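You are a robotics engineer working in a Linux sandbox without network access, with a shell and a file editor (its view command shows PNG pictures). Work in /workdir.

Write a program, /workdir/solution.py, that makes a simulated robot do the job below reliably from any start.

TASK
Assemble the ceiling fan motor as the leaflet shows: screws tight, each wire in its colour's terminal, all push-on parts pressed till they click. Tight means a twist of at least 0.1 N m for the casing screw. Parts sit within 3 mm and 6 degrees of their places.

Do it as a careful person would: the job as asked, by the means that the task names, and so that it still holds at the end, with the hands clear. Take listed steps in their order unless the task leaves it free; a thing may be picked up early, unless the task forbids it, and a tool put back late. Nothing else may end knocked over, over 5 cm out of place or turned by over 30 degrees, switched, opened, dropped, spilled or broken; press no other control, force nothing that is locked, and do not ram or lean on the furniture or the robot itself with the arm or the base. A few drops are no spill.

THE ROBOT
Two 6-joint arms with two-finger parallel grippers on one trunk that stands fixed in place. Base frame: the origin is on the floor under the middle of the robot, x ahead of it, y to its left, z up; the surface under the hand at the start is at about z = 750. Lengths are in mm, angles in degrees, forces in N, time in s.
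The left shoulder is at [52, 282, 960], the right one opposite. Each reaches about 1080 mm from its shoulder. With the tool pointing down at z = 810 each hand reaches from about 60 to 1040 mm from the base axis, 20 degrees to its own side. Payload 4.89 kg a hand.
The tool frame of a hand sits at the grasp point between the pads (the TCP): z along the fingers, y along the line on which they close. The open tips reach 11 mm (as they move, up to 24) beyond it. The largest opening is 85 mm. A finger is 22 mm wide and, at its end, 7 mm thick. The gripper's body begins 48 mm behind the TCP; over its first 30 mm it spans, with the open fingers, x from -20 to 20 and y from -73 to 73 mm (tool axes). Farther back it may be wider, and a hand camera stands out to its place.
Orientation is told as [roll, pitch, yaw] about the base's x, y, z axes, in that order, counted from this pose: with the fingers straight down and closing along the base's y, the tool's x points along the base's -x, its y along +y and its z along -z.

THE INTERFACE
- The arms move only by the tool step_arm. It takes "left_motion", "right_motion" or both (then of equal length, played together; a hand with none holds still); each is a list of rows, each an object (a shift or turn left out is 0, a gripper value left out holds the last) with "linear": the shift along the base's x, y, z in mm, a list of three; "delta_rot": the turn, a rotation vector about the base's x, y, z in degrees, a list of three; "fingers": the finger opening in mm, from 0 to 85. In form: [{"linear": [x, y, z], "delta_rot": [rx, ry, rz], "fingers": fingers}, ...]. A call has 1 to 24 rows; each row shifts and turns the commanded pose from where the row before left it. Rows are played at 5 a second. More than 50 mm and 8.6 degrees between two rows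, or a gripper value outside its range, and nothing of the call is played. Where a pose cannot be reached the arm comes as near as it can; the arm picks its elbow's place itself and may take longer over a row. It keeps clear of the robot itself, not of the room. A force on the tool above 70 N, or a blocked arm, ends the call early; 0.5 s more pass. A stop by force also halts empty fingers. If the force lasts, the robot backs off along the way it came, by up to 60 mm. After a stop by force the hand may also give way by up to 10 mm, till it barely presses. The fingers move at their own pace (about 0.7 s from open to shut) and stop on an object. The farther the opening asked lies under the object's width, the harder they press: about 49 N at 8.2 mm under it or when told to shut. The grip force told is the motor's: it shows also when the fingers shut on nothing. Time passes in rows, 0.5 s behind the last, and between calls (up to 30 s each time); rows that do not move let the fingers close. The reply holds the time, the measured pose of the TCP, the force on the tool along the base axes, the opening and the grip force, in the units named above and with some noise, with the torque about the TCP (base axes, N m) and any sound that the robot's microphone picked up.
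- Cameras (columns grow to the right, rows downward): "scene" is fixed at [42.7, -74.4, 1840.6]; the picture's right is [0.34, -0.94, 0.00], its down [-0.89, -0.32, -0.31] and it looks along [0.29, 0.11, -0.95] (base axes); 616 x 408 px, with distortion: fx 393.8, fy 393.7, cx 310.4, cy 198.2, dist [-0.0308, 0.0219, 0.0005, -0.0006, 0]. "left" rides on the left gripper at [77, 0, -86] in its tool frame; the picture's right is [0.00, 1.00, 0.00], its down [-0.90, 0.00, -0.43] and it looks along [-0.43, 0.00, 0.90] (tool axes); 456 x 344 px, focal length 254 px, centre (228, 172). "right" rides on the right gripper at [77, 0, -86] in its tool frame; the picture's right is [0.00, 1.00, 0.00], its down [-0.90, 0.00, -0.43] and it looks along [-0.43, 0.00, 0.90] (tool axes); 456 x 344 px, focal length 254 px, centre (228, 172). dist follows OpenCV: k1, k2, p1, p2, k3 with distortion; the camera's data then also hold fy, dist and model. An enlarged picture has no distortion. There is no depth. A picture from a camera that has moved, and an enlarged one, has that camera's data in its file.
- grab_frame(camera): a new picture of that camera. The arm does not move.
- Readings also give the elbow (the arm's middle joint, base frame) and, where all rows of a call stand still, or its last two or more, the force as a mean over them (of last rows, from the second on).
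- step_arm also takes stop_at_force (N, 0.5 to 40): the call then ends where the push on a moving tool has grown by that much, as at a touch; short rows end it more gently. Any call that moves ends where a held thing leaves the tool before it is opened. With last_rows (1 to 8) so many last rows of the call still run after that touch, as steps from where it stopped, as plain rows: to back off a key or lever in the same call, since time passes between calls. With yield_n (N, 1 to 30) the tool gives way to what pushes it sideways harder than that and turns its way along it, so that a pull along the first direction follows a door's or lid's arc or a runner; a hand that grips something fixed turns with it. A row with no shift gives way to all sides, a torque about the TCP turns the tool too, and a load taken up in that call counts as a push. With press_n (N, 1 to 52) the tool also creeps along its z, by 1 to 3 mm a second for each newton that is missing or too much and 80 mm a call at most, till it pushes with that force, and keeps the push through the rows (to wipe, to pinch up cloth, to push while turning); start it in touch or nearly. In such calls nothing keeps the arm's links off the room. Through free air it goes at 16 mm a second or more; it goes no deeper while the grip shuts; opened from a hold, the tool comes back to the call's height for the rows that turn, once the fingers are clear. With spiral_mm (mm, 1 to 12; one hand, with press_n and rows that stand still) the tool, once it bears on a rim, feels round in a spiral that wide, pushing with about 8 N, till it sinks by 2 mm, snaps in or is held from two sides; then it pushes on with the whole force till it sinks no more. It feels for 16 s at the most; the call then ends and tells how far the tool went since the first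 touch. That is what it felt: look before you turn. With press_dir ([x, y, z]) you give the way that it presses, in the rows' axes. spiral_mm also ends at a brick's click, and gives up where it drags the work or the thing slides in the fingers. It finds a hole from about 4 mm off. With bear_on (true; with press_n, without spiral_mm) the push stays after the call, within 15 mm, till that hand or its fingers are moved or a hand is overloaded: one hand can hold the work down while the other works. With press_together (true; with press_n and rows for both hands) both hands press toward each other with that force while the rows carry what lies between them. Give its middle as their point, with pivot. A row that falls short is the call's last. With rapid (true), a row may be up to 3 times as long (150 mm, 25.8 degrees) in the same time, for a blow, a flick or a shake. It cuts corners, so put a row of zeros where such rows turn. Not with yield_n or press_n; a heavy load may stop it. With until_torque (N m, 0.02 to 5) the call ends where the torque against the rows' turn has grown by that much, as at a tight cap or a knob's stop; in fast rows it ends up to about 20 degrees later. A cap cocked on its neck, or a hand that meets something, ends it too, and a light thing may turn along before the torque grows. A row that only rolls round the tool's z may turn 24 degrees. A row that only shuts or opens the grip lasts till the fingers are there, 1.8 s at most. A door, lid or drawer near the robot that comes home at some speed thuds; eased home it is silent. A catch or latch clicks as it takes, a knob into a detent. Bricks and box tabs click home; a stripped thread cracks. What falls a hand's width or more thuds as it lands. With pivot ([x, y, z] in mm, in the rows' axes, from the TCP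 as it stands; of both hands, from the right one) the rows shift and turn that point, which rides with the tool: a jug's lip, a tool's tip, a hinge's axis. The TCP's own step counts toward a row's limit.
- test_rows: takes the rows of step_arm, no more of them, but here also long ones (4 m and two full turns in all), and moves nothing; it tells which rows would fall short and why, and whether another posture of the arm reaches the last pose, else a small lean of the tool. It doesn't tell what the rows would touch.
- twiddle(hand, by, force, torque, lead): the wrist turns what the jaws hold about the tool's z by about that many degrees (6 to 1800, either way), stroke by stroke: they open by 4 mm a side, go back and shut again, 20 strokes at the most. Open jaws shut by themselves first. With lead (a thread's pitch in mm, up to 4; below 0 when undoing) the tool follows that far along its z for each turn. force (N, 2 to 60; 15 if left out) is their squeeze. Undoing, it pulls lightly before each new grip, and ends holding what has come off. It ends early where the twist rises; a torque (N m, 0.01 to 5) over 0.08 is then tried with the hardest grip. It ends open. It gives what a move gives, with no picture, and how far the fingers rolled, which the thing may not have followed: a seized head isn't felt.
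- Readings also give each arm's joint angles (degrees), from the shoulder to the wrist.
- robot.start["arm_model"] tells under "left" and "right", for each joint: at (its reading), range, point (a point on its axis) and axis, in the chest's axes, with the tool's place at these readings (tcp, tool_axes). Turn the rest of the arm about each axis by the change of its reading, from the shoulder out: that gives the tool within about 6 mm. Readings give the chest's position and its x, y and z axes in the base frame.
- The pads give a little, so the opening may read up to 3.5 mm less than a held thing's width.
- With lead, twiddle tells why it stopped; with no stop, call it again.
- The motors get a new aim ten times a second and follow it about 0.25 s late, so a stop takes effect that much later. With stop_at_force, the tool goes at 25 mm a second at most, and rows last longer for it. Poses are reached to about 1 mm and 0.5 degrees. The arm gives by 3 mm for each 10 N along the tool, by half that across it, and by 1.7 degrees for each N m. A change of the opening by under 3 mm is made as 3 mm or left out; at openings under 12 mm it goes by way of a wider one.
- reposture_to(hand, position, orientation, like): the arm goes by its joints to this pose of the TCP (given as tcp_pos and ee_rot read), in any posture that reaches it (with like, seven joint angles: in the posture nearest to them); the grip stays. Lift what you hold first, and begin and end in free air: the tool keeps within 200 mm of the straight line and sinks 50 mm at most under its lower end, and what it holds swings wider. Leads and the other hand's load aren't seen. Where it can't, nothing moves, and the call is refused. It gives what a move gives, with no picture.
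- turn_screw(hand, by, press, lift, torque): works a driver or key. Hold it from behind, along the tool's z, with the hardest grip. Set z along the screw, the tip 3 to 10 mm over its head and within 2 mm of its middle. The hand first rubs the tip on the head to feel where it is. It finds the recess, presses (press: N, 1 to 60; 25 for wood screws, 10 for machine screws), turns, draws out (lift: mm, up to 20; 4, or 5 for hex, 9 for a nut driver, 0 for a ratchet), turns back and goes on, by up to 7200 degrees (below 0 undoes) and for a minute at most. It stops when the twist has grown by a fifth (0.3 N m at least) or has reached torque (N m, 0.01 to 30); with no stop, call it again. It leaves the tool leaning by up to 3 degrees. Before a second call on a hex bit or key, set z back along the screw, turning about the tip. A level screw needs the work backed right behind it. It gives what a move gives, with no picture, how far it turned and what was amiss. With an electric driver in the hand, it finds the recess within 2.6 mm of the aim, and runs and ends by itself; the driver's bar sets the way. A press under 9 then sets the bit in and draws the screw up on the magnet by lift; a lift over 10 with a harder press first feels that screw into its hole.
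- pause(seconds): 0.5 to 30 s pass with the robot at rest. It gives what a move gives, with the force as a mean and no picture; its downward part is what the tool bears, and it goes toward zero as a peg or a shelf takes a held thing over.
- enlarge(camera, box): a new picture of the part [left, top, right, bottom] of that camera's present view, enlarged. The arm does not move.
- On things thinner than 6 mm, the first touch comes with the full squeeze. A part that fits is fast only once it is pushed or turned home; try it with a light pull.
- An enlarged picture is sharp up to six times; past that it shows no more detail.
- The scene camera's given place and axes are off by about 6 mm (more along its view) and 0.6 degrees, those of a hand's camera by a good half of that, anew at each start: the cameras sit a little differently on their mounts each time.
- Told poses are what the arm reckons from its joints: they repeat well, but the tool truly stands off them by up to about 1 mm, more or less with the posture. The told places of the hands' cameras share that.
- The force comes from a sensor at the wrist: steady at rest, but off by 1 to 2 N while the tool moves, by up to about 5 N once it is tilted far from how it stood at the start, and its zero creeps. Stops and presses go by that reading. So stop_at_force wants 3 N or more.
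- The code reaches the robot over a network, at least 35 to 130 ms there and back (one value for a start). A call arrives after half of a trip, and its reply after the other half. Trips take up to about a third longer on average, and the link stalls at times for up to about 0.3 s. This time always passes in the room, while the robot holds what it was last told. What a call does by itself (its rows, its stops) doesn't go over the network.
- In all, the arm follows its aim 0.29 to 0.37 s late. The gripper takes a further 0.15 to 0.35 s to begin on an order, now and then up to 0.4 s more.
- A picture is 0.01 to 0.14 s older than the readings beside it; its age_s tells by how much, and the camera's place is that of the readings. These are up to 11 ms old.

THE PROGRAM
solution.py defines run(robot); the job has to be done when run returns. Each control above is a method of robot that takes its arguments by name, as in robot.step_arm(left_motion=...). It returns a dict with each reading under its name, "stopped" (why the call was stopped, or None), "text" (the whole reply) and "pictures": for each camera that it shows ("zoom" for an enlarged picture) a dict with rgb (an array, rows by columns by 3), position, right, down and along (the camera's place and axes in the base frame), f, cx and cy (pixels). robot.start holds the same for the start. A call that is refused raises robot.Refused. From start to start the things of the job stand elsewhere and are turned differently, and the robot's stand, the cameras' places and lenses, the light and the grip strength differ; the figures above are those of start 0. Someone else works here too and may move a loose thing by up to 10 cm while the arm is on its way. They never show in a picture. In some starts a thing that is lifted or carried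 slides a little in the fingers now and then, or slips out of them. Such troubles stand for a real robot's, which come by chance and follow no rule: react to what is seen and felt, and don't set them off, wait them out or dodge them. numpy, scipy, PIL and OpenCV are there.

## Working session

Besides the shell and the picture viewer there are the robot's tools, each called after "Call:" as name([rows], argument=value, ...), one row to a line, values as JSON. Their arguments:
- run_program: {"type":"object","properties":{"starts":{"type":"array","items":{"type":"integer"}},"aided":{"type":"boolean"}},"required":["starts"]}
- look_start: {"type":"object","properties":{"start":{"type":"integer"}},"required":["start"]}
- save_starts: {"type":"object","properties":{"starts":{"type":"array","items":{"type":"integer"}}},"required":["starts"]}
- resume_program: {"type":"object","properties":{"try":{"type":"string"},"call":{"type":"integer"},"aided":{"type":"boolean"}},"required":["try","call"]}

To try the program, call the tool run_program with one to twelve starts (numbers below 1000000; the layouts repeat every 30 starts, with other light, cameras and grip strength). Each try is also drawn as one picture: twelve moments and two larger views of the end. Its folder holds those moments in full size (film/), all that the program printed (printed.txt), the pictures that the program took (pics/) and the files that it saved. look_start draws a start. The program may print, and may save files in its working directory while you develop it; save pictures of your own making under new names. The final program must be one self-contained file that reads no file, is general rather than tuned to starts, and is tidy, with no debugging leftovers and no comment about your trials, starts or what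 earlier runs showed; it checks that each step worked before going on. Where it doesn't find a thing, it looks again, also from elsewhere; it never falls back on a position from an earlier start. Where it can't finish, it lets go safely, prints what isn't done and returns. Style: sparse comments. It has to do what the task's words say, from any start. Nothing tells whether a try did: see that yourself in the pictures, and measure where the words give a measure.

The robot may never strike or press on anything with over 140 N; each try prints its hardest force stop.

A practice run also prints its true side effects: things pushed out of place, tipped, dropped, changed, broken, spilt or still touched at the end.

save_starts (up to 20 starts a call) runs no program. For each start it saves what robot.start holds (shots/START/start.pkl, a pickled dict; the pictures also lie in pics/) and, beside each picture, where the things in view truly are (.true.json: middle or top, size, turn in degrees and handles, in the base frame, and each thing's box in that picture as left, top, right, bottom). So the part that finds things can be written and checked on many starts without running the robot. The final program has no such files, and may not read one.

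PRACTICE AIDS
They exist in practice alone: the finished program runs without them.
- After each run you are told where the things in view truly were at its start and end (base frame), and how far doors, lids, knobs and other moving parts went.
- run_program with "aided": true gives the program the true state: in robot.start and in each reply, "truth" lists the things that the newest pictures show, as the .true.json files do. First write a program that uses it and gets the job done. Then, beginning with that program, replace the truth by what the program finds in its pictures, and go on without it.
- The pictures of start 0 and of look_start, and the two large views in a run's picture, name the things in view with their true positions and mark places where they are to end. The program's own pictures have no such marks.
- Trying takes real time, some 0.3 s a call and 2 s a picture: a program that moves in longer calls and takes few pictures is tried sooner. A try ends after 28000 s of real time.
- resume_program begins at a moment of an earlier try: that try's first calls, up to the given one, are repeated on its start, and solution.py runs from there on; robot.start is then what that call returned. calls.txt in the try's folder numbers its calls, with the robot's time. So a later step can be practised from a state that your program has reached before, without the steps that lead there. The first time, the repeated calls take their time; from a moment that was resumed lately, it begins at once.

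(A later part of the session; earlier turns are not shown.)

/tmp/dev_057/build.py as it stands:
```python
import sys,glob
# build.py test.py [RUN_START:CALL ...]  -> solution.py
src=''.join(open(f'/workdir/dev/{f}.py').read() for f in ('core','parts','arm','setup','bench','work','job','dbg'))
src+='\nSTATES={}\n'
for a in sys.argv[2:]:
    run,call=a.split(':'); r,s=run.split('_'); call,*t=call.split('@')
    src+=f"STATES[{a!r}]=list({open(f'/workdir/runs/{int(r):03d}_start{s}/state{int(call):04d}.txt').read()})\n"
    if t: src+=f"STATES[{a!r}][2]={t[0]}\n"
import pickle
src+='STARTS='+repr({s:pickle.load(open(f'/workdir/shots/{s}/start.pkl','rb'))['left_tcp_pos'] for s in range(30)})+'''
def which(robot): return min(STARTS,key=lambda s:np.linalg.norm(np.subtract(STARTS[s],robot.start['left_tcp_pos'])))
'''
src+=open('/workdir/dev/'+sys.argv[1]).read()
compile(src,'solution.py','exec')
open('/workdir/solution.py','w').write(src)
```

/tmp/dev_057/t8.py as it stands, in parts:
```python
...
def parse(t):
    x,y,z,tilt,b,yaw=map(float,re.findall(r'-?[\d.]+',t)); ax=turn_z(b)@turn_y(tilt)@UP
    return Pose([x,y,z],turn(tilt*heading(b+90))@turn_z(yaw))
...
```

```bash
cd /workdir && ls dev | head -80 && wc -l dev/{core,parts,arm,setup,bench,work,job,main}.py && cat dev/x10.py && cat dev/final.py && diff -r /tmp/dev_057 dev -x '*.pyc' -x __pycache__ | head -200
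```

```text
arm.py
bench.py
build.py
core.py
d17.py
data.py
dbg.py
e1.py
e2.py
e3.py
e4.py
e5.py
e6.py
e7.py
final.py
geo.py
head.txt
insp.py
job.py
lib0.py
ll.sh
main.py
mv.py
parts.py
pv.py
setup.py
sub.py
t1.py
t10.py
t11.py
t12.py
t13.py
t14.py
t15.py
t16.py
t17.py
t18.py
t19.py
t2.py
t20.py
t21.py
t22.py
t23.py
t24.py
t25.py
t26.py
t27.py
t28.py
t29.py
t3.py
t30.py
t31.py
t32.py
t33.py
t34.py
t35.py
t36.py
t37.py
t38.py
t39.py
t4.py
t40.py
t41.py
t42.py
t43.py
t44.py
t5.py
t6.py
t7.py
t8.py
t9.py
util.py
vv.py
work.py
x1.py
x10.py
x11.py
x12.py
x13.py
x14.py
   393 dev/core.py
   280 dev/parts.py
   193 dev/arm.py
    48 dev/setup.py
   282 dev/bench.py
   439 dev/work.py
   490 dev/job.py
    14 dev/main.py
  2139 total


def run(robot):
    j = Fitter(Spy(robot))
    rng = np.random.default_rng(int(robot.start['pictures']['scene']['rgb'].sum()) + SALT)
    armed = {'step': False, 'now': False}
    pick0, play0 = Worker.pick, Arm.play
    def pick(self, arm, thing, grasp):
        pick0(self, arm, thing, grasp)
        armed['now'], armed['step'] = armed['step'], False
    def play(self, rows, **options):
        if not (armed['now'] and self.load and len(rows) >= 6):
            return play0(self, rows, **options)
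        armed['now'] = False
        k = min(len(rows), int(rng.integers(3, 10)))
        rows = [dict(r) for r in rows[:k]]
        rows[k - 3]['fingers'] = max(13, self.opening + 8)
        note('DROP', self.load.part.name, k)
        play0(self, rows, **options)
        play0(self, [{'fingers': max(13, self.opening + 8)}] + [{}] * 3)
        if self.load.part.depth > 20: play0(self, [{'linear': [0, 0, 15]}] * 2)
        play0(self, [{'fingers': 0}])
        return {'stopped': 'dropped'}
    Worker.pick, Arm.play = pick, play
    steps = j.steps()
    steps[10:13] = [('driver', j.persist, j.hold, DRIVER)]
    for i, (name, step, *arguments) in enumerate(steps):
        try:
            armed['step'] = name != 'putting the screwdriver back' and (name != 'screw' or i == 8)
            note('STEP', i, name); step(*arguments); checkpoint(j, i + 1)
        except Exception as e:
            note('FAILED', repr(e), trace=not isinstance(e, Stuck)); print('FAILED', i, name, repr(e))
            armed['step'] = armed['now'] = False
            j.withdraw()
            j.link.robot.grab_frame(camera='scene')
            for t in SPY.truth: LOG.write(f"   truth {t['name']} {t['centre']} z{t['foot_top_z']} tilt {t['tilt']} yaw {t['yaw']}\n")
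            if name in ('stator', 'upper casing', 'terminal holder'): break
    note('DONE')
    j.withdraw()
SALT = 0
import re,ast
src=''.join(open(f'/workdir/dev/{f}.py').read() for f in ('core','parts','arm','setup','bench','work','job','main'))
src=re.sub(r'^ *note\(.*\)\n','',src,flags=re.M)
src=open('/workdir/dev/head.txt').read()+src
assert 'note(' not in src
ast.parse(src)
open('/workdir/solution.py','w').write(src)
print(len(src.split('\n')),'lines; longest',max(map(len,src.split('\n'))))
diff -r -x '*.pyc' -x __pycache__ /tmp/dev_057/bench.py dev/bench.py
270c270
<     options = [*(upright_grasps(thing) if tilt < (20 if part is SCREW else 45) else ()),
---
>     options = [*(upright_grasps(thing) if tilt < {SCREW: 20, UPPER_CASING: 65}.get(part, 45) else ()),
diff -r -x '*.pyc' -x __pycache__ /tmp/dev_057/job.py dev/job.py
90c90
<         arm, views = self.two_views(thing.middle, 2.1 * thing.part.extent + 28, lower, **options)
---
>         arm, views = self.two_views(thing.middle, 2.1 * thing.part.extent + 28, first=lower, **options)
diff -r -x '*.pyc' -x __pycache__ /tmp/dev_057/parts.py dev/parts.py
127a128
>     brim = [(pose.point(*edge[:3]) + 6 * UP, 15) for edge in rim(part.radius - 8, 0, 24 * (pose.tilt > 15))]
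129c130
<         return [(pose.point(0, 0, 8), 63), (pose.point(0, 0, 50), 10), (pose.point(0, 0, part.top), 10)]
---
>         return [(pose.point(0, 0, 8), 63), (pose.point(0, 0, 50), 10), (pose.point(0, 0, part.top), 10), *brim]
131c132
<         return [(pose.at, 102), (pose.point(0, 0, 27), 79), (pose.point(0, 0, part.top), 22)]
---
>         return [(pose.at, 102), (pose.point(0, 0, 27), 79), (pose.point(0, 0, part.top), 22), *brim]
257c258
<     steepest = 125 if part.rests else np.degrees(np.arctan2(45, part.radius))
---
>     steepest = 125 if part.rests else 65 if part is UPPER_CASING else np.degrees(np.arctan2(45, part.radius))
266a268
>     radius = max(radius, 0.65 * part.radius)
268c270
<     attitudes = [turn_z(angle) for angle in part.turns(0, grain)] + ([] if part.period else leanings(part))
---
>     attitudes = [turn_z(angle) for angle in part.turns(0, grain)] + ([] if part is HOLDER else leanings(part))
270c272
<     for height in min(part.foot, part.radius) + np.arange(0, 66, 13):
---
>     for height in min(part.foot, part.radius) + np.linspace(0, max(65, 0.9 * part.radius), 6):
diff -r -x '*.pyc' -x __pycache__ /tmp/dev_057/work.py dev/work.py
148c148
<     def two_views(self, point, size, first=None, yaws=(0, 45, -45, 90, -90, 135, -135, 165, -165), aslant=False):
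---
>     def two_views(self, point, size, yaws, first=None, aslant=False):
166c166,168
<         arm, views = self.two_views(thing.middle, size)
---
>         leaning = part.weight > 0 and thing.pose.tilt > 15
>         yaws = wrap(leaning * bearing(-thing.pose.axis) + vec(0, 45, -45, 90, -90, 135, -135, 165, -165))
>         arm, views = self.two_views(thing.middle, size, np.clip(yaws, -165, 165))
172c174
<         if score < max(part.sure, 0.56) and thing.likely > 0.5:
---
>         if score < max(part.sure, 0.56) and (thing.likely > 0.5 or part.weight):
174a177,179
>         if part.weight and not leaning and pose.tilt > 15 and score > 0.25:  # it is seen better from the side that it faces
>             thing.pose = pose
>             return self.inspect(thing, leeway)
diff -r -x '*.pyc' -x __pycache__ /tmp/dev_057/x15.py dev/x15.py
18c18
< LAST = 5
---
> LAST = 7
Only in dev: x16.py
```

```bash
cd /workdir && sed -i 's/^SALT = .*/SALT = 3/' dev/x10.py && python3 dev/build.py x10.py && python3 -c "import ast;ast.parse(open('solution.py').read());print('ok')" && cat dev/job.py
```

```text
ok


@dataclass
class Fitting:
    """How a part goes in. Heights are those of its origin."""

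    part: Part
    height: float  # of its place over the bearing seat
    snug: float  # if it bears higher than this over its place, it stands on a rim
    yaws: tuple = (0, 30, -30, 60, -60, 90, -90)  # of the tool, the best first
    short: float = 0.0  # how far over its place it is let go
    push: tuple = ()  # the forces tried in the grip until it clicks
    thumb: float = None  # the opening with which the finger tips press it home, if they do
    look: dict = None  # how it is viewed in its place, if it does not click


SHAFT_HEIGHT, HOLE_HEIGHT, HOLDER_HEIGHT = 115.8, 19.0, 91.3
LOOSE_HEAD_HEIGHT, TIGHT_HEAD_HEIGHT = 32.6, 27.2
SCREW_YAWS = {0: (165, -165, 150, -150), 120: (-60, -45, -75), 240: (60, 45, 75)}
SCREW_TORQUE = 0.22
FREE_TURNS = 1930.0  # degrees that a screw surely turns before its head seats


def bit_tip(arm):
    """The tip of the held driver in the tool's axes."""
    return arm.load.pose.point(0, 0, -DRIVER.foot)


def turning_point(poses, tip, head):
    """The bit's tip in the tool and the screw's recess, from guesses of both and tool poses with the bit engaged."""
    def misses(x):
        gaps = [(pose.point(*x[:2], tip[2])[:2] - x[2:]) / 0.4 for pose in poses]
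        return np.concatenate([*gaps, (x[:2] - tip[:2]) / 2, (x[2:] - head[:2]) / 0.7])

    x = least_squares(misses, np.append(tip[:2], head[:2])).x
    return vec(*x[:2], tip[2]), vec(*x[2:], poses[-1].point(*tip)[2])


class Fitter(Worker):
    """Puts the motor together."""

    def __init__(self, robot):
        super().__init__(robot)
        self.fitted, self.heads, self.shaft = {}, {}, None
        self.turned = dict.fromkeys(SCREW_YAWS, 0.0)

    def persist(self, step, *arguments, tries=9):
        """Repeats the step until it works; what is held is put down in between, unless the grip is still good."""
        held_on, put_down = 0, False
        for left in reversed(range(tries)):
            try:
                if put_down:
                    self.empty_hands()
                if put_down and held_on and self.bench:
                    self.follow_board()
                return step(*arguments)
            except (Trouble, self.link.robot.Refused, ValueError, IndexError, StopIteration, cv2.error) as trouble:
                note("TROUBLE", repr(trouble), trace=not isinstance(trouble, Trouble))
                if not left:
                    raise Stuck(str(trouble)) from None
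                held_on = held_on + 1 if isinstance(trouble, Miss) else 0
                put_down = held_on % 3 == 0

    def empty_hands(self):
        for arm in self.arms:
            self.check_load(arm)
            if arm.load:
                (self.put_back if arm.load.part is DRIVER else self.lay_down)(arm)

    def follow_board(self):
        """Sees from high up whether the motor has been shifted; if so, the board and all on it have gone along."""
        part, height = (UPPER_CASING, 20.5) if UPPER_CASING in self.fitted else (CASING_RIM, 0)
        view = self.overview(next(self.stances(self.casing.at))[0], self.casing.at)[0]
        seen, score = search(part, self.on_axis(height), view, 130, 1.5, turns=(-6, -3, 0, 3, 6))
        shift = seen.at - self.on_axis(height).at
        note("board", shift, score)
        if score > 0.3 and flat(shift) > 5:
            self.casing, self.bench.board, self.shaft = self.casing.shifted(shift), self.bench.board.shifted(shift), None
            self.heads = {angle: head + shift for angle, head in self.heads.items()}
            self.found_at = {part: pose.shifted(shift) for part, pose in self.found_at.items()}
            for thing in self.bench.things:
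                thing.pose = thing.pose.shifted(shift)

    def on_axis(self, height, over=None):
        x, y, _ = self.casing.at if over is None else over
        return Pose([x, y, self.casing.at[2] + height], turn_z(self.casing.yaw))

    def views_of(self, thing, **options):
        lower = min(self.arms, key=lambda arm: arm.pose.at[2])
        arm, views = self.two_views(thing.middle, 2.1 * thing.part.extent + 28, first=lower, **options)
        if not arm:
            raise Miss(f"no hand gets a view of the {thing.part.name}")
        return views

    def measure(self, part, guess, yaws=(0, 45, -45), aslant=False, sure=0.45):
        """The part's pose near the guess, from other sides if it is not seen clearly; None if it is not there."""
        fits = []
        for first in range(len(yaws)):
            views = self.views_of(Thing(part, guess), yaws=yaws[first:] + yaws[:first], aslant=aslant)
            fits.append(pin_down(part, guess, views, 12 if part in (SHAFT_TOP, SCREW_HEAD) else 5))
            note("measure", part.name, guess, *fits[-1], views=views, part=part)
            if fits[-1][1] > sure:
                break
        pose, share = max(fits, key=lambda fit: fit[1])
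        return pose if share > 0.7 * sure else None

    def locate(self, part, guess, **options):
        pose = self.measure(part, guess, **options)
        if pose is None or abs(pose.at[2] - guess.at[2]) > 3.5:
            raise Miss(f"the {part.name} is not where it should be")
        return pose

    def locate_turned(self, thing):
        """The pose of a thing that may have turned any way round the motor's axis."""
        part = thing.part
        for yaws in ((0, 30, -30), (90, 60, -60), (-90, -60, 60)):
            views = self.views_of(thing, yaws=yaws)
            found, _ = search(part, thing.pose, views[0], 3, part.grain, turns=part.turns(0, 0.8 * part.grain))
            pose, share = fit_pose(part.shape, found, views, (1, 1, 0.3, 0.05, 0.05, 2), part.reaches(1.2, 0.7, 0.5))
            note("measure", part.name, pose, share, views=views, part=part)
            if share > 0.3:
                return Pose([*pose.at[:2], thing.pose.at[2]], turn_z(pose.yaw))
        raise Miss(f"the {part.name} is not seen clearly")

    def over_seat(self, height):
        part, level = (RED_BEARING, 4) if RED_BEARING in self.fitted else (SEAT, 0)
        return self.on_axis(height, self.locate(part, self.on_axis(level)).at)

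    def over_shaft(self, height):
        self.shaft = self.locate(SHAFT_TOP, self.on_axis(SHAFT_HEIGHT, self.shaft)).at
        return self.on_axis(height, self.shaft)

    def over_rim(self, height):
        pose = self.locate_turned(Thing(CASING_RIM, self.on_axis(0)))
        self.casing = Pose(pose.at, turn_z(wrap(pose.yaw, 120)))
        return self.over_shaft(height)

    def over_hole(self, angle):
        def place(height):
            guess = self.on_axis(HOLE_HEIGHT, self.casing.at + BOLT_CIRCLE * heading(self.casing.yaw + angle))
            hole = self.locate(SCREW_HOLE, guess, yaws=self.tangents(angle), sure=0.85).at
            self.heads[angle] = self.on_axis(LOOSE_HEAD_HEIGHT, hole).at
            return self.on_axis(height, hole)

        return place

    def tangents(self, angle):
        yaw = wrap(self.casing.yaw + angle + 90, 180)
        return yaw, yaw + 20, yaw - 20

    def over_holder(self, at):
        return lambda height: self.on_axis(height, self.find_holder().point(*at))

    def find_holder(self):
        holder = self.fitted[HOLDER]
        holder.pose = self.locate_turned(Thing(HOLDER, self.on_axis(HOLDER_HEIGHT, holder.pose.at)))
        return holder.pose

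    @staticmethod
    def hand_for(arm, place, yaw):
        """The tool pose, turned about that far, that brings the held thing to the place."""
        held, period = arm.load.pose, arm.load.part.period
        if period:
            yaw += wrap(place.yaw - Pose(held.at, tool(yaw) @ held.axes).yaw, period)
        axes = turn_onto(tool(yaw) @ held.axis, place.axis) @ tool(yaw)
        return Pose(place.at - axes @ held.at, axes)

    def hover(self, arm, place, yaws):
        """Brings the held thing over its place, in line with it; returns the tool pose that has it there."""
        self.park(self.other(arm))
        if arm.load.part is ROTOR:  # it is held by one wall, and the fingers must pass between the screw bosses
            yaws = np.sign(arm.load.pose.at[1]) * np.array(yaws)
        yaw = next((yaw for yaw in place.yaw + np.array(yaws) if self.can_do(arm, self.hand_for(arm, place, yaw))), None)
        if yaw is None:
            raise Trouble(f"the {arm.side} arm cannot bring the {arm.load.part.name} to its place")
        slide = min(arm.load.part.depth - 4, 30)
        self.travel(arm, self.hand_for(arm, place, yaw), margin=8 + slide, rest=1)
        if arm.opening < 0.7 * arm.held_width:
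            arm.load.pose = arm.load.pose.shifted(slide * UP)
            raise Trouble(f"the {arm.load.part.name} has slid in the fingers")
        self.look_in_hand(arm)
        hand = self.hand_for(arm, place, yaw)
        over = hand.shifted(max(arm.carried.at[2] - place.at[2], arm.pose.at[2] - hand.at[2]) * UP)
        arm.settle(over)
        return hand

    def insert(self, arm, fitting, place):
        """Guides the held thing down to its place, feeling for the way if it stands on a rim."""
        def height():
            return arm.carried.at[2] - place.at[2]

        hand = self.hover(arm, place, fitting.yaws)
        end = fitting.short - 1 if fitting.short else -7 if fitting.push else -3
        borne = arm.touch(hand.shifted(end * UP), 8) or arm.bearing_down > 3
        note("insert", height(), hand.at)
        for _ in range(2):
            self.check_load(arm)
            before = height()
            if before > fitting.snug:
                arm.press(12, 3, spiral_mm=4)
                arm.press(2)
                if before - 1.5 > height() > max(end, 0) + 2:
                    arm.touch(arm.pose.shifted((end - height()) * UP), 8)
                note("spiral", height())
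                if height() > before - 1.5:
                    break
        self.check_load(arm)
        if height() > fitting.snug or (fitting.push and not borne):
            self.go(arm, arm.pose.shifted(15 * UP), pace=6)
            raise Miss(f"the {fitting.part.name} does not go in")

    def push(self, arm, forces):
        clicks = self.link.clicks
        for force in forces:
            if self.link.clicks == clicks:
                arm.press(force)
        arm.press(2)

    def put(self, fitting, locate):
        """Fetches the part and lets it go in its place; returns the arm, the thing, and whether it is known to be home."""
        try:
            place = locate(fitting.height)
        except Miss:
            if fitting.part.weight and fitting.part in self.found_at:  # it may have fallen there and hide its place
                self.lay_down(self.hold(fitting.part))
            raise
        arm = self.hold_upright(fitting.part)
        clicks = self.link.clicks
        self.insert(arm, fitting, place)
        if fitting.push and self.link.clicks == clicks:
            self.push(arm, fitting.push)
        self.check_load(arm)
        height = arm.carried.at[2] - place.at[2]
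        if fitting.push and fitting.thumb is None and self.link.clicks == clicks:
            fast = arm.touch(arm.pose.shifted(3 * UP), 4, pace=0.5)
            note("no click", height, fast)
            if not (fast and abs(height) < 2):
                self.go(arm, arm.pose.shifted(20 * UP), pace=4)
                raise Miss(f"the {fitting.part.name} does not click home")
        note("let go", height, self.link.clicks - clicks)
        thing = self.release(arm)
        thing.pose = place
        return arm, thing, self.link.clicks > clicks or (fitting.thumb is None and height < 2)

    def thumb(self, arm, thing, opening):
        """Presses on the thing with the finger tips; tells whether it clicked or sits as low as its place."""
        hand = Pose(thing.pose.point(0, 0, thing.part.top + tip_reach(opening)), tool(arm.yaw))
        over = hand.shifted(max(18, arm.pose.at[2] - hand.at[2]) * UP)
        self.go(arm, over)
        arm.grip(opening)
        clicks = self.link.clicks
        arm.touch(hand.shifted(-3 * UP))
        self.push(arm, (15, 28, 40, 50))
        height = arm.pose.at[2] - hand.at[2]
        note("thumb", self.link.clicks - clicks, height)
        if not arm.move(over):  # fingers that spring back end the move like a lost hold
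            self.go(arm, over)
        thing.pose = thing.pose.shifted((self.link.clicks == clicks) * max(height, 0) * UP)
        return self.link.clicks > clicks or -3 < height < 0.8

    def sits_well(self, thing, options):
        place, part = thing.pose, thing.part
        shown = {SCREW: SCREW_HEAD, SPACER: round_shaft(SPACER)}.get(part, part)
        pose = self.measure(shown, place.shifted((part.top - shown.top) * UP), **options)
        if pose is None:
            return False
        thing.pose = pose = pose.shifted((shown.top - part.top) * UP)
        high = pose.at[2] - place.at[2] + part.radius * np.sin(np.radians(pose.tilt))
        twist = wrap(pose.yaw - place.yaw, part.period) if part.period else 0
        return flat(pose.at - place.at) < 3.2 and -3.5 < high < 2.4 and abs(twist) < 1.5

    def take_again(self, arm, thing, hand):
        """Lifts a badly seated thing out as it was put in; tells whether the fingers got it."""
        self.park(self.other(arm))
        grasp = min(upright_grasps(thing), key=lambda grasp: flat(grasp.hand.at - hand.at) + grasp.opening
                    + np.linalg.norm(rotvec(grasp.hand.axes @ hand.axes.T)))
        try:
            self.pick(arm, thing, grasp)
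        except Trouble:
            return thing not in self.bench.things
        return True

    def fit(self, fitting, locate):
        for _ in range(3):
            arm, thing, home = self.persist(self.put, fitting, locate)
            hand, place = arm.pose, thing.pose
            for _ in range(2):
                thing.pose = place
                if fitting.look is not None:
                    home = self.persist(self.sits_well, thing, fitting.look)
                elif fitting.thumb is not None and not home:
                    home = self.persist(self.thumb, arm, thing, fitting.thumb)
                if home:
                    self.fitted[fitting.part] = thing
                    return
                note("NOT HOME", thing.pose)
                if self.persist(self.take_again, arm, thing, hand):
                    break
            self.forget(thing)
        raise Stuck(f"the {fitting.part.name} does not sit in its place")

    def sight_bit(self, arm):
        """The free hand's camera finds the driver's tip in the tool, from the side and with the tool in three turns."""
        watcher, views = self.other(arm), []
        tip = self.on_axis(150).point(70, 0, 0)
        self.park(watcher)
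        self.travel(arm, Pose(tip - tool() @ bit_tip(arm), tool()))
        back = Pose(tip + [-30, 330 * watcher.sign, 150], tool())
        side_on = Pose(tip + [0, 170 * watcher.sign, 60], turn([-60 * watcher.sign, 0, 0]) @ tool(90 * watcher.sign))
        self.go(watcher, back, side_on, fingers=85, rest=1)
        for degrees in (0, 110, -220):
            arm.roll(degrees)
            views.append(watcher.close_up(arm.carried.point(0, 0, -DRIVER.foot), 70).rebase(arm.pose))
        self.go(watcher, back)
        self.park(watcher)
        self.check_load(arm)
        held = arm.load.pose
        seen, score = crossing(BIT, Pose(held.point(0, 0, -DRIVER.foot), held.axes), views, 18)
        note("bit", held.point(0, 0, -DRIVER.foot), seen, score, views=views, part=BIT, pose=Pose(seen, held.axes))
        if score < 0.3:
            raise Miss("the driver's tip is not seen")
        arm.load.pose = Pose(seen - DRIVER.foot * unit(seen), turn_onto(held.axis, -seen) @ held.axes)

    def sight_head(self, arm, head):
        """The middle of a screw's top, as the hand with the driver sees it from two sides."""
        tip, views = bit_tip(arm), []
        for yaw in sorted((-75, 75), key=lambda yaw: abs(yaw - arm.yaw)):
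            self.travel(arm, Pose(head + 35 * UP - tool(yaw) @ tip, tool(yaw)), rest=2)
            views.append(arm.close_up(head, 50))
        pose, share = pin_down(SCREW_HEAD, Pose(head), views, 14, 0.3)
        note("head", head, pose, share, views=views, part=SCREW_HEAD)
        if share < 0.3:
            raise Miss("a screw's head is not seen")
        return pose.at

    @staticmethod
    def aim_at(arm, tip, point):
        for _ in range(6):
            miss = point - arm.pose.point(*tip)
            if flat(miss) > 0.6 or abs(miss[2]) > 2:
                arm.shift(miss, rest=1)

    def run_screw(self, arm, angle, degrees):
        """Turns the screw at speed, stroke by stroke, and leaves the bit in its recess."""
        goal = self.turned[angle] + degrees
        for _ in range(6):
            reply = self.link.call("turn_screw", hand=arm.side, by=goal - self.turned[angle], press=10, lift=4,
                                   torque=SCREW_TORQUE)
            self.turned[angle] += sum(map(float, re.findall(r"turned: ([\d.]+)", reply["text"])))
            self.check_load(arm)
            if reply["stopped"] and not re.search("twist|torque", reply["stopped"]):
                raise Miss(reply["stopped"])
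            if reply["stopped"] or self.turned[angle] > goal - 20:
                return

    def seat_screw(self, arm, angle):
        """Turns the screw until it is tight; returns the height of its head as felt. The head meets its seat
        all at once, and at speed the driver would drag the motor round; so this goes slowly."""
        arm.press(10)
        engaged, adrift = [arm.pose], 0
        for _ in range(30):
            tip, recess = turning_point(engaged, bit_tip(arm), self.heads[angle])
            if arm.wrist < -140:
                self.draw_bit(arm, 7)
                for _ in range(4):
                    arm.roll(68, tip, pace=8)
                self.aim_at(arm, tip, recess + 5 * UP)
                arm.press(10, 6)
            start = arm.wrist
            stopped = arm.roll(-24, tip, pace=1.2, press_n=10, until_torque=SCREW_TORQUE)["stopped"]
            self.turned[angle] += start - arm.wrist
            self.check_load(arm)
            note("slow", self.turned[angle], arm.twist, arm.pose.point(*tip), tip, recess, bool(stopped))
            height = arm.pose.point(*tip)[2] - recess[2]
            adrift = 0 if abs(height) < 1 else adrift + 1
            if height < -1 or adrift > 4:
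                raise Miss("the bit has left the screw's recess")
            engaged += [] if adrift else [arm.pose]
            for _ in range(12 if stopped else 0):
                arm.roll(-1.1, tip, press_n=10)
                note("snug", arm.twist, recess[2] - self.casing.at[2])
                if arm.twist > SCREW_TORQUE + 0.05:
                    return recess[2]
        raise Miss("a screw does not tighten")

    def draw_bit(self, arm, lift):
        """The bit binds in the recess while it is twisted."""
        goal = arm.pose.at[2] + lift
        for _ in range(10):
            if abs(arm.twist) > 0.06:
                arm.roll(np.clip(3 * arm.twist, -2, 2) + 0.6 * np.sign(arm.twist))
                note("unwind", arm.twist)
            elif arm.bearing_down > 4:
                arm.press(2)
            elif arm.pose.at[2] > goal - 2 or not arm.touch(arm.pose.shifted((goal - arm.pose.at[2]) * UP), 8):
                return
            else:
                arm.roll(2)
        raise Miss("the bit sticks in a screw")

    def tighten(self, angle):
        arm = self.hold_upright(DRIVER)
        self.sight_bit(arm)
        if arm.load.pose.point(0, 0, DRIVER.top)[2] > tip_reach(DRIVER.width) - DRIVER.depth + 7:
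            arm = self.hand_over(self.hand_back(arm))
            self.sight_bit(arm)
        self.heads[angle] = self.sight_head(arm, self.heads[angle])
        self.go(arm, *[Pose(self.heads[angle] + over * UP - tool() @ bit_tip(arm), tool()) for over in (35, 7)], pace=15, rest=1)
        self.aim_at(arm, bit_tip(arm), self.heads[angle] + 6 * UP)
        try:
            self.run_screw(arm, angle, max(5, FREE_TURNS - self.turned[angle]))
            felt = self.seat_screw(arm, angle)
        finally:
            self.draw_bit(arm, 25)
            arm.roll(-arm.wrist)
        limit = self.casing.at[2] + TIGHT_HEAD_HEIGHT + 1.5
        if felt > limit and self.sight_head(arm, self.heads[angle])[2] > limit:  # the driver may have slid in the fingers
            raise Miss("a screw jams before its head is down")

    def follow_casing(self):
        """Sees from the shaft and the screws' heads how the motor stands now."""
        seat, twists = self.over_shaft(0).at, []
        for angle, head in self.heads.items():
            pose = self.measure(SCREW_HEAD, self.on_axis(TIGHT_HEAD_HEIGHT, head), self.tangents(angle))
            if pose:
                twists.append(wrap(bearing(pose.at - seat) - angle - self.casing.yaw))
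        if not twists:
            raise Miss("the screws' heads are not seen")
        self.casing = Pose(seat, turn_z(self.casing.yaw + np.median(twists)))
        note("casing now", self.casing, twists)

    def return_driver(self):
        home = self.found_at[DRIVER]
        self.put_back(self.hold(DRIVER))
        _, driver = self.find(DRIVER)
        if flat(driver.pose.at - home.at) > 30 or abs(wrap(bearing(driver.pose.axis) - bearing(home.axis))) > 18:
            self.doubt(driver)
            raise Trouble("the screwdriver does not lie where it was")

    def square_holder(self):
        """Turns the holder, and with it the shaft, until it stands as the leaflet shows."""
        for _ in range(4):
            twist = wrap(self.casing.yaw - self.find_holder().yaw)
            if abs(twist) < 2:
                return
            holder, arm = self.fitted[HOLDER], min(self.arms, key=lambda arm: arm.pose.at[2])
            grasp = min(upright_grasps(holder), key=lambda grasp: grasp.opening + abs(swing_and_yaw(grasp.hand.axes)[1] + twist / 2))
            self.grasp(arm, holder, grasp)
            arm.move(Pose(arm.pose.at, turn_z(twist) @ arm.pose.axes), rest=2)
            arm.grip(grasp.opening)
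            holder.pose = self.on_axis(HOLDER_HEIGHT, holder.pose.at)
            self.go(arm, arm.pose.shifted(80 * UP), pace=15)
        raise Trouble("the terminal holder does not stay in its turn")

    def steps(self):
        """The leaflet's steps in their order, each as its name, a method and the method's arguments."""
        def fit(locate, part, *measures, **manner):
            return part.name, self.fit, Fitting(part, *measures, **manner), locate

        firm = (15, 28, 38, 44, 50)
        return [
            ("finding the parts", self.persist, self.settle_in),
            fit(self.over_seat, RED_BEARING, 4.0, 4.2, short=2, thumb=0),
            fit(self.over_seat, ROTOR, 21.7, 4.5, yaws=(30, -90, 150), look={}),
            fit(self.over_seat, STATOR, 18.3, 4.5, look={}),
            fit(self.over_shaft, SPACER, 31.3, 20, short=14, look={"aslant": True}),
            fit(self.over_rim, UPPER_CASING, 20.5, 3.5, look={}),
            fit(self.over_shaft, BLUE_BEARING, 63.6, 3.8, short=2, thumb=22),
            *[fit(self.over_hole(angle), SCREW, 23.0, 4.5, yaws=yaws, short=1, look={"yaws": (wrap(angle + 90, 180),)})
              for angle, yaws in SCREW_YAWS.items()],
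            *[("tightening a screw", self.persist, self.tighten, angle) for angle in SCREW_YAWS],
            ("putting the screwdriver back", self.persist, self.return_driver),
            ("finding how the motor stands", self.persist, self.follow_casing),
            fit(self.over_shaft, COLLAR, 73.5, 2.0),
            fit(self.over_shaft, HOLDER, HOLDER_HEIGHT, 15, yaws=(0,), push=firm, thumb=18.5),
            ("turning the holder", self.persist, self.square_holder),
            fit(self.over_holder(CUP_AT), CAPACITOR, 98.0, 10, yaws=(-90, 90), push=firm, thumb=0),
            *[fit(self.over_holder(TERMINAL_AT[colour]), wire, 107.7, 5.0, yaws=(0,), push=firm) for colour, wire in WIRES.items()],
            fit(self.over_shaft, CAP, 119.0, 10, yaws=(90, -90), push=(10,), thumb=0),
            ("turning the holder", self.persist, self.square_holder),
        ]

    def withdraw(self):
        """Leaves the hands empty and clear of the bench."""
        try:
            self.persist(self.empty_hands, tries=3)
        except Stuck as reason:
            print(f"A hand could not put down what it holds: {reason}.")
        for arm in self.arms:
            arm.move(*self.aloft(arm), Pose([430, 360 * arm.sign, 1440], tool()))
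```

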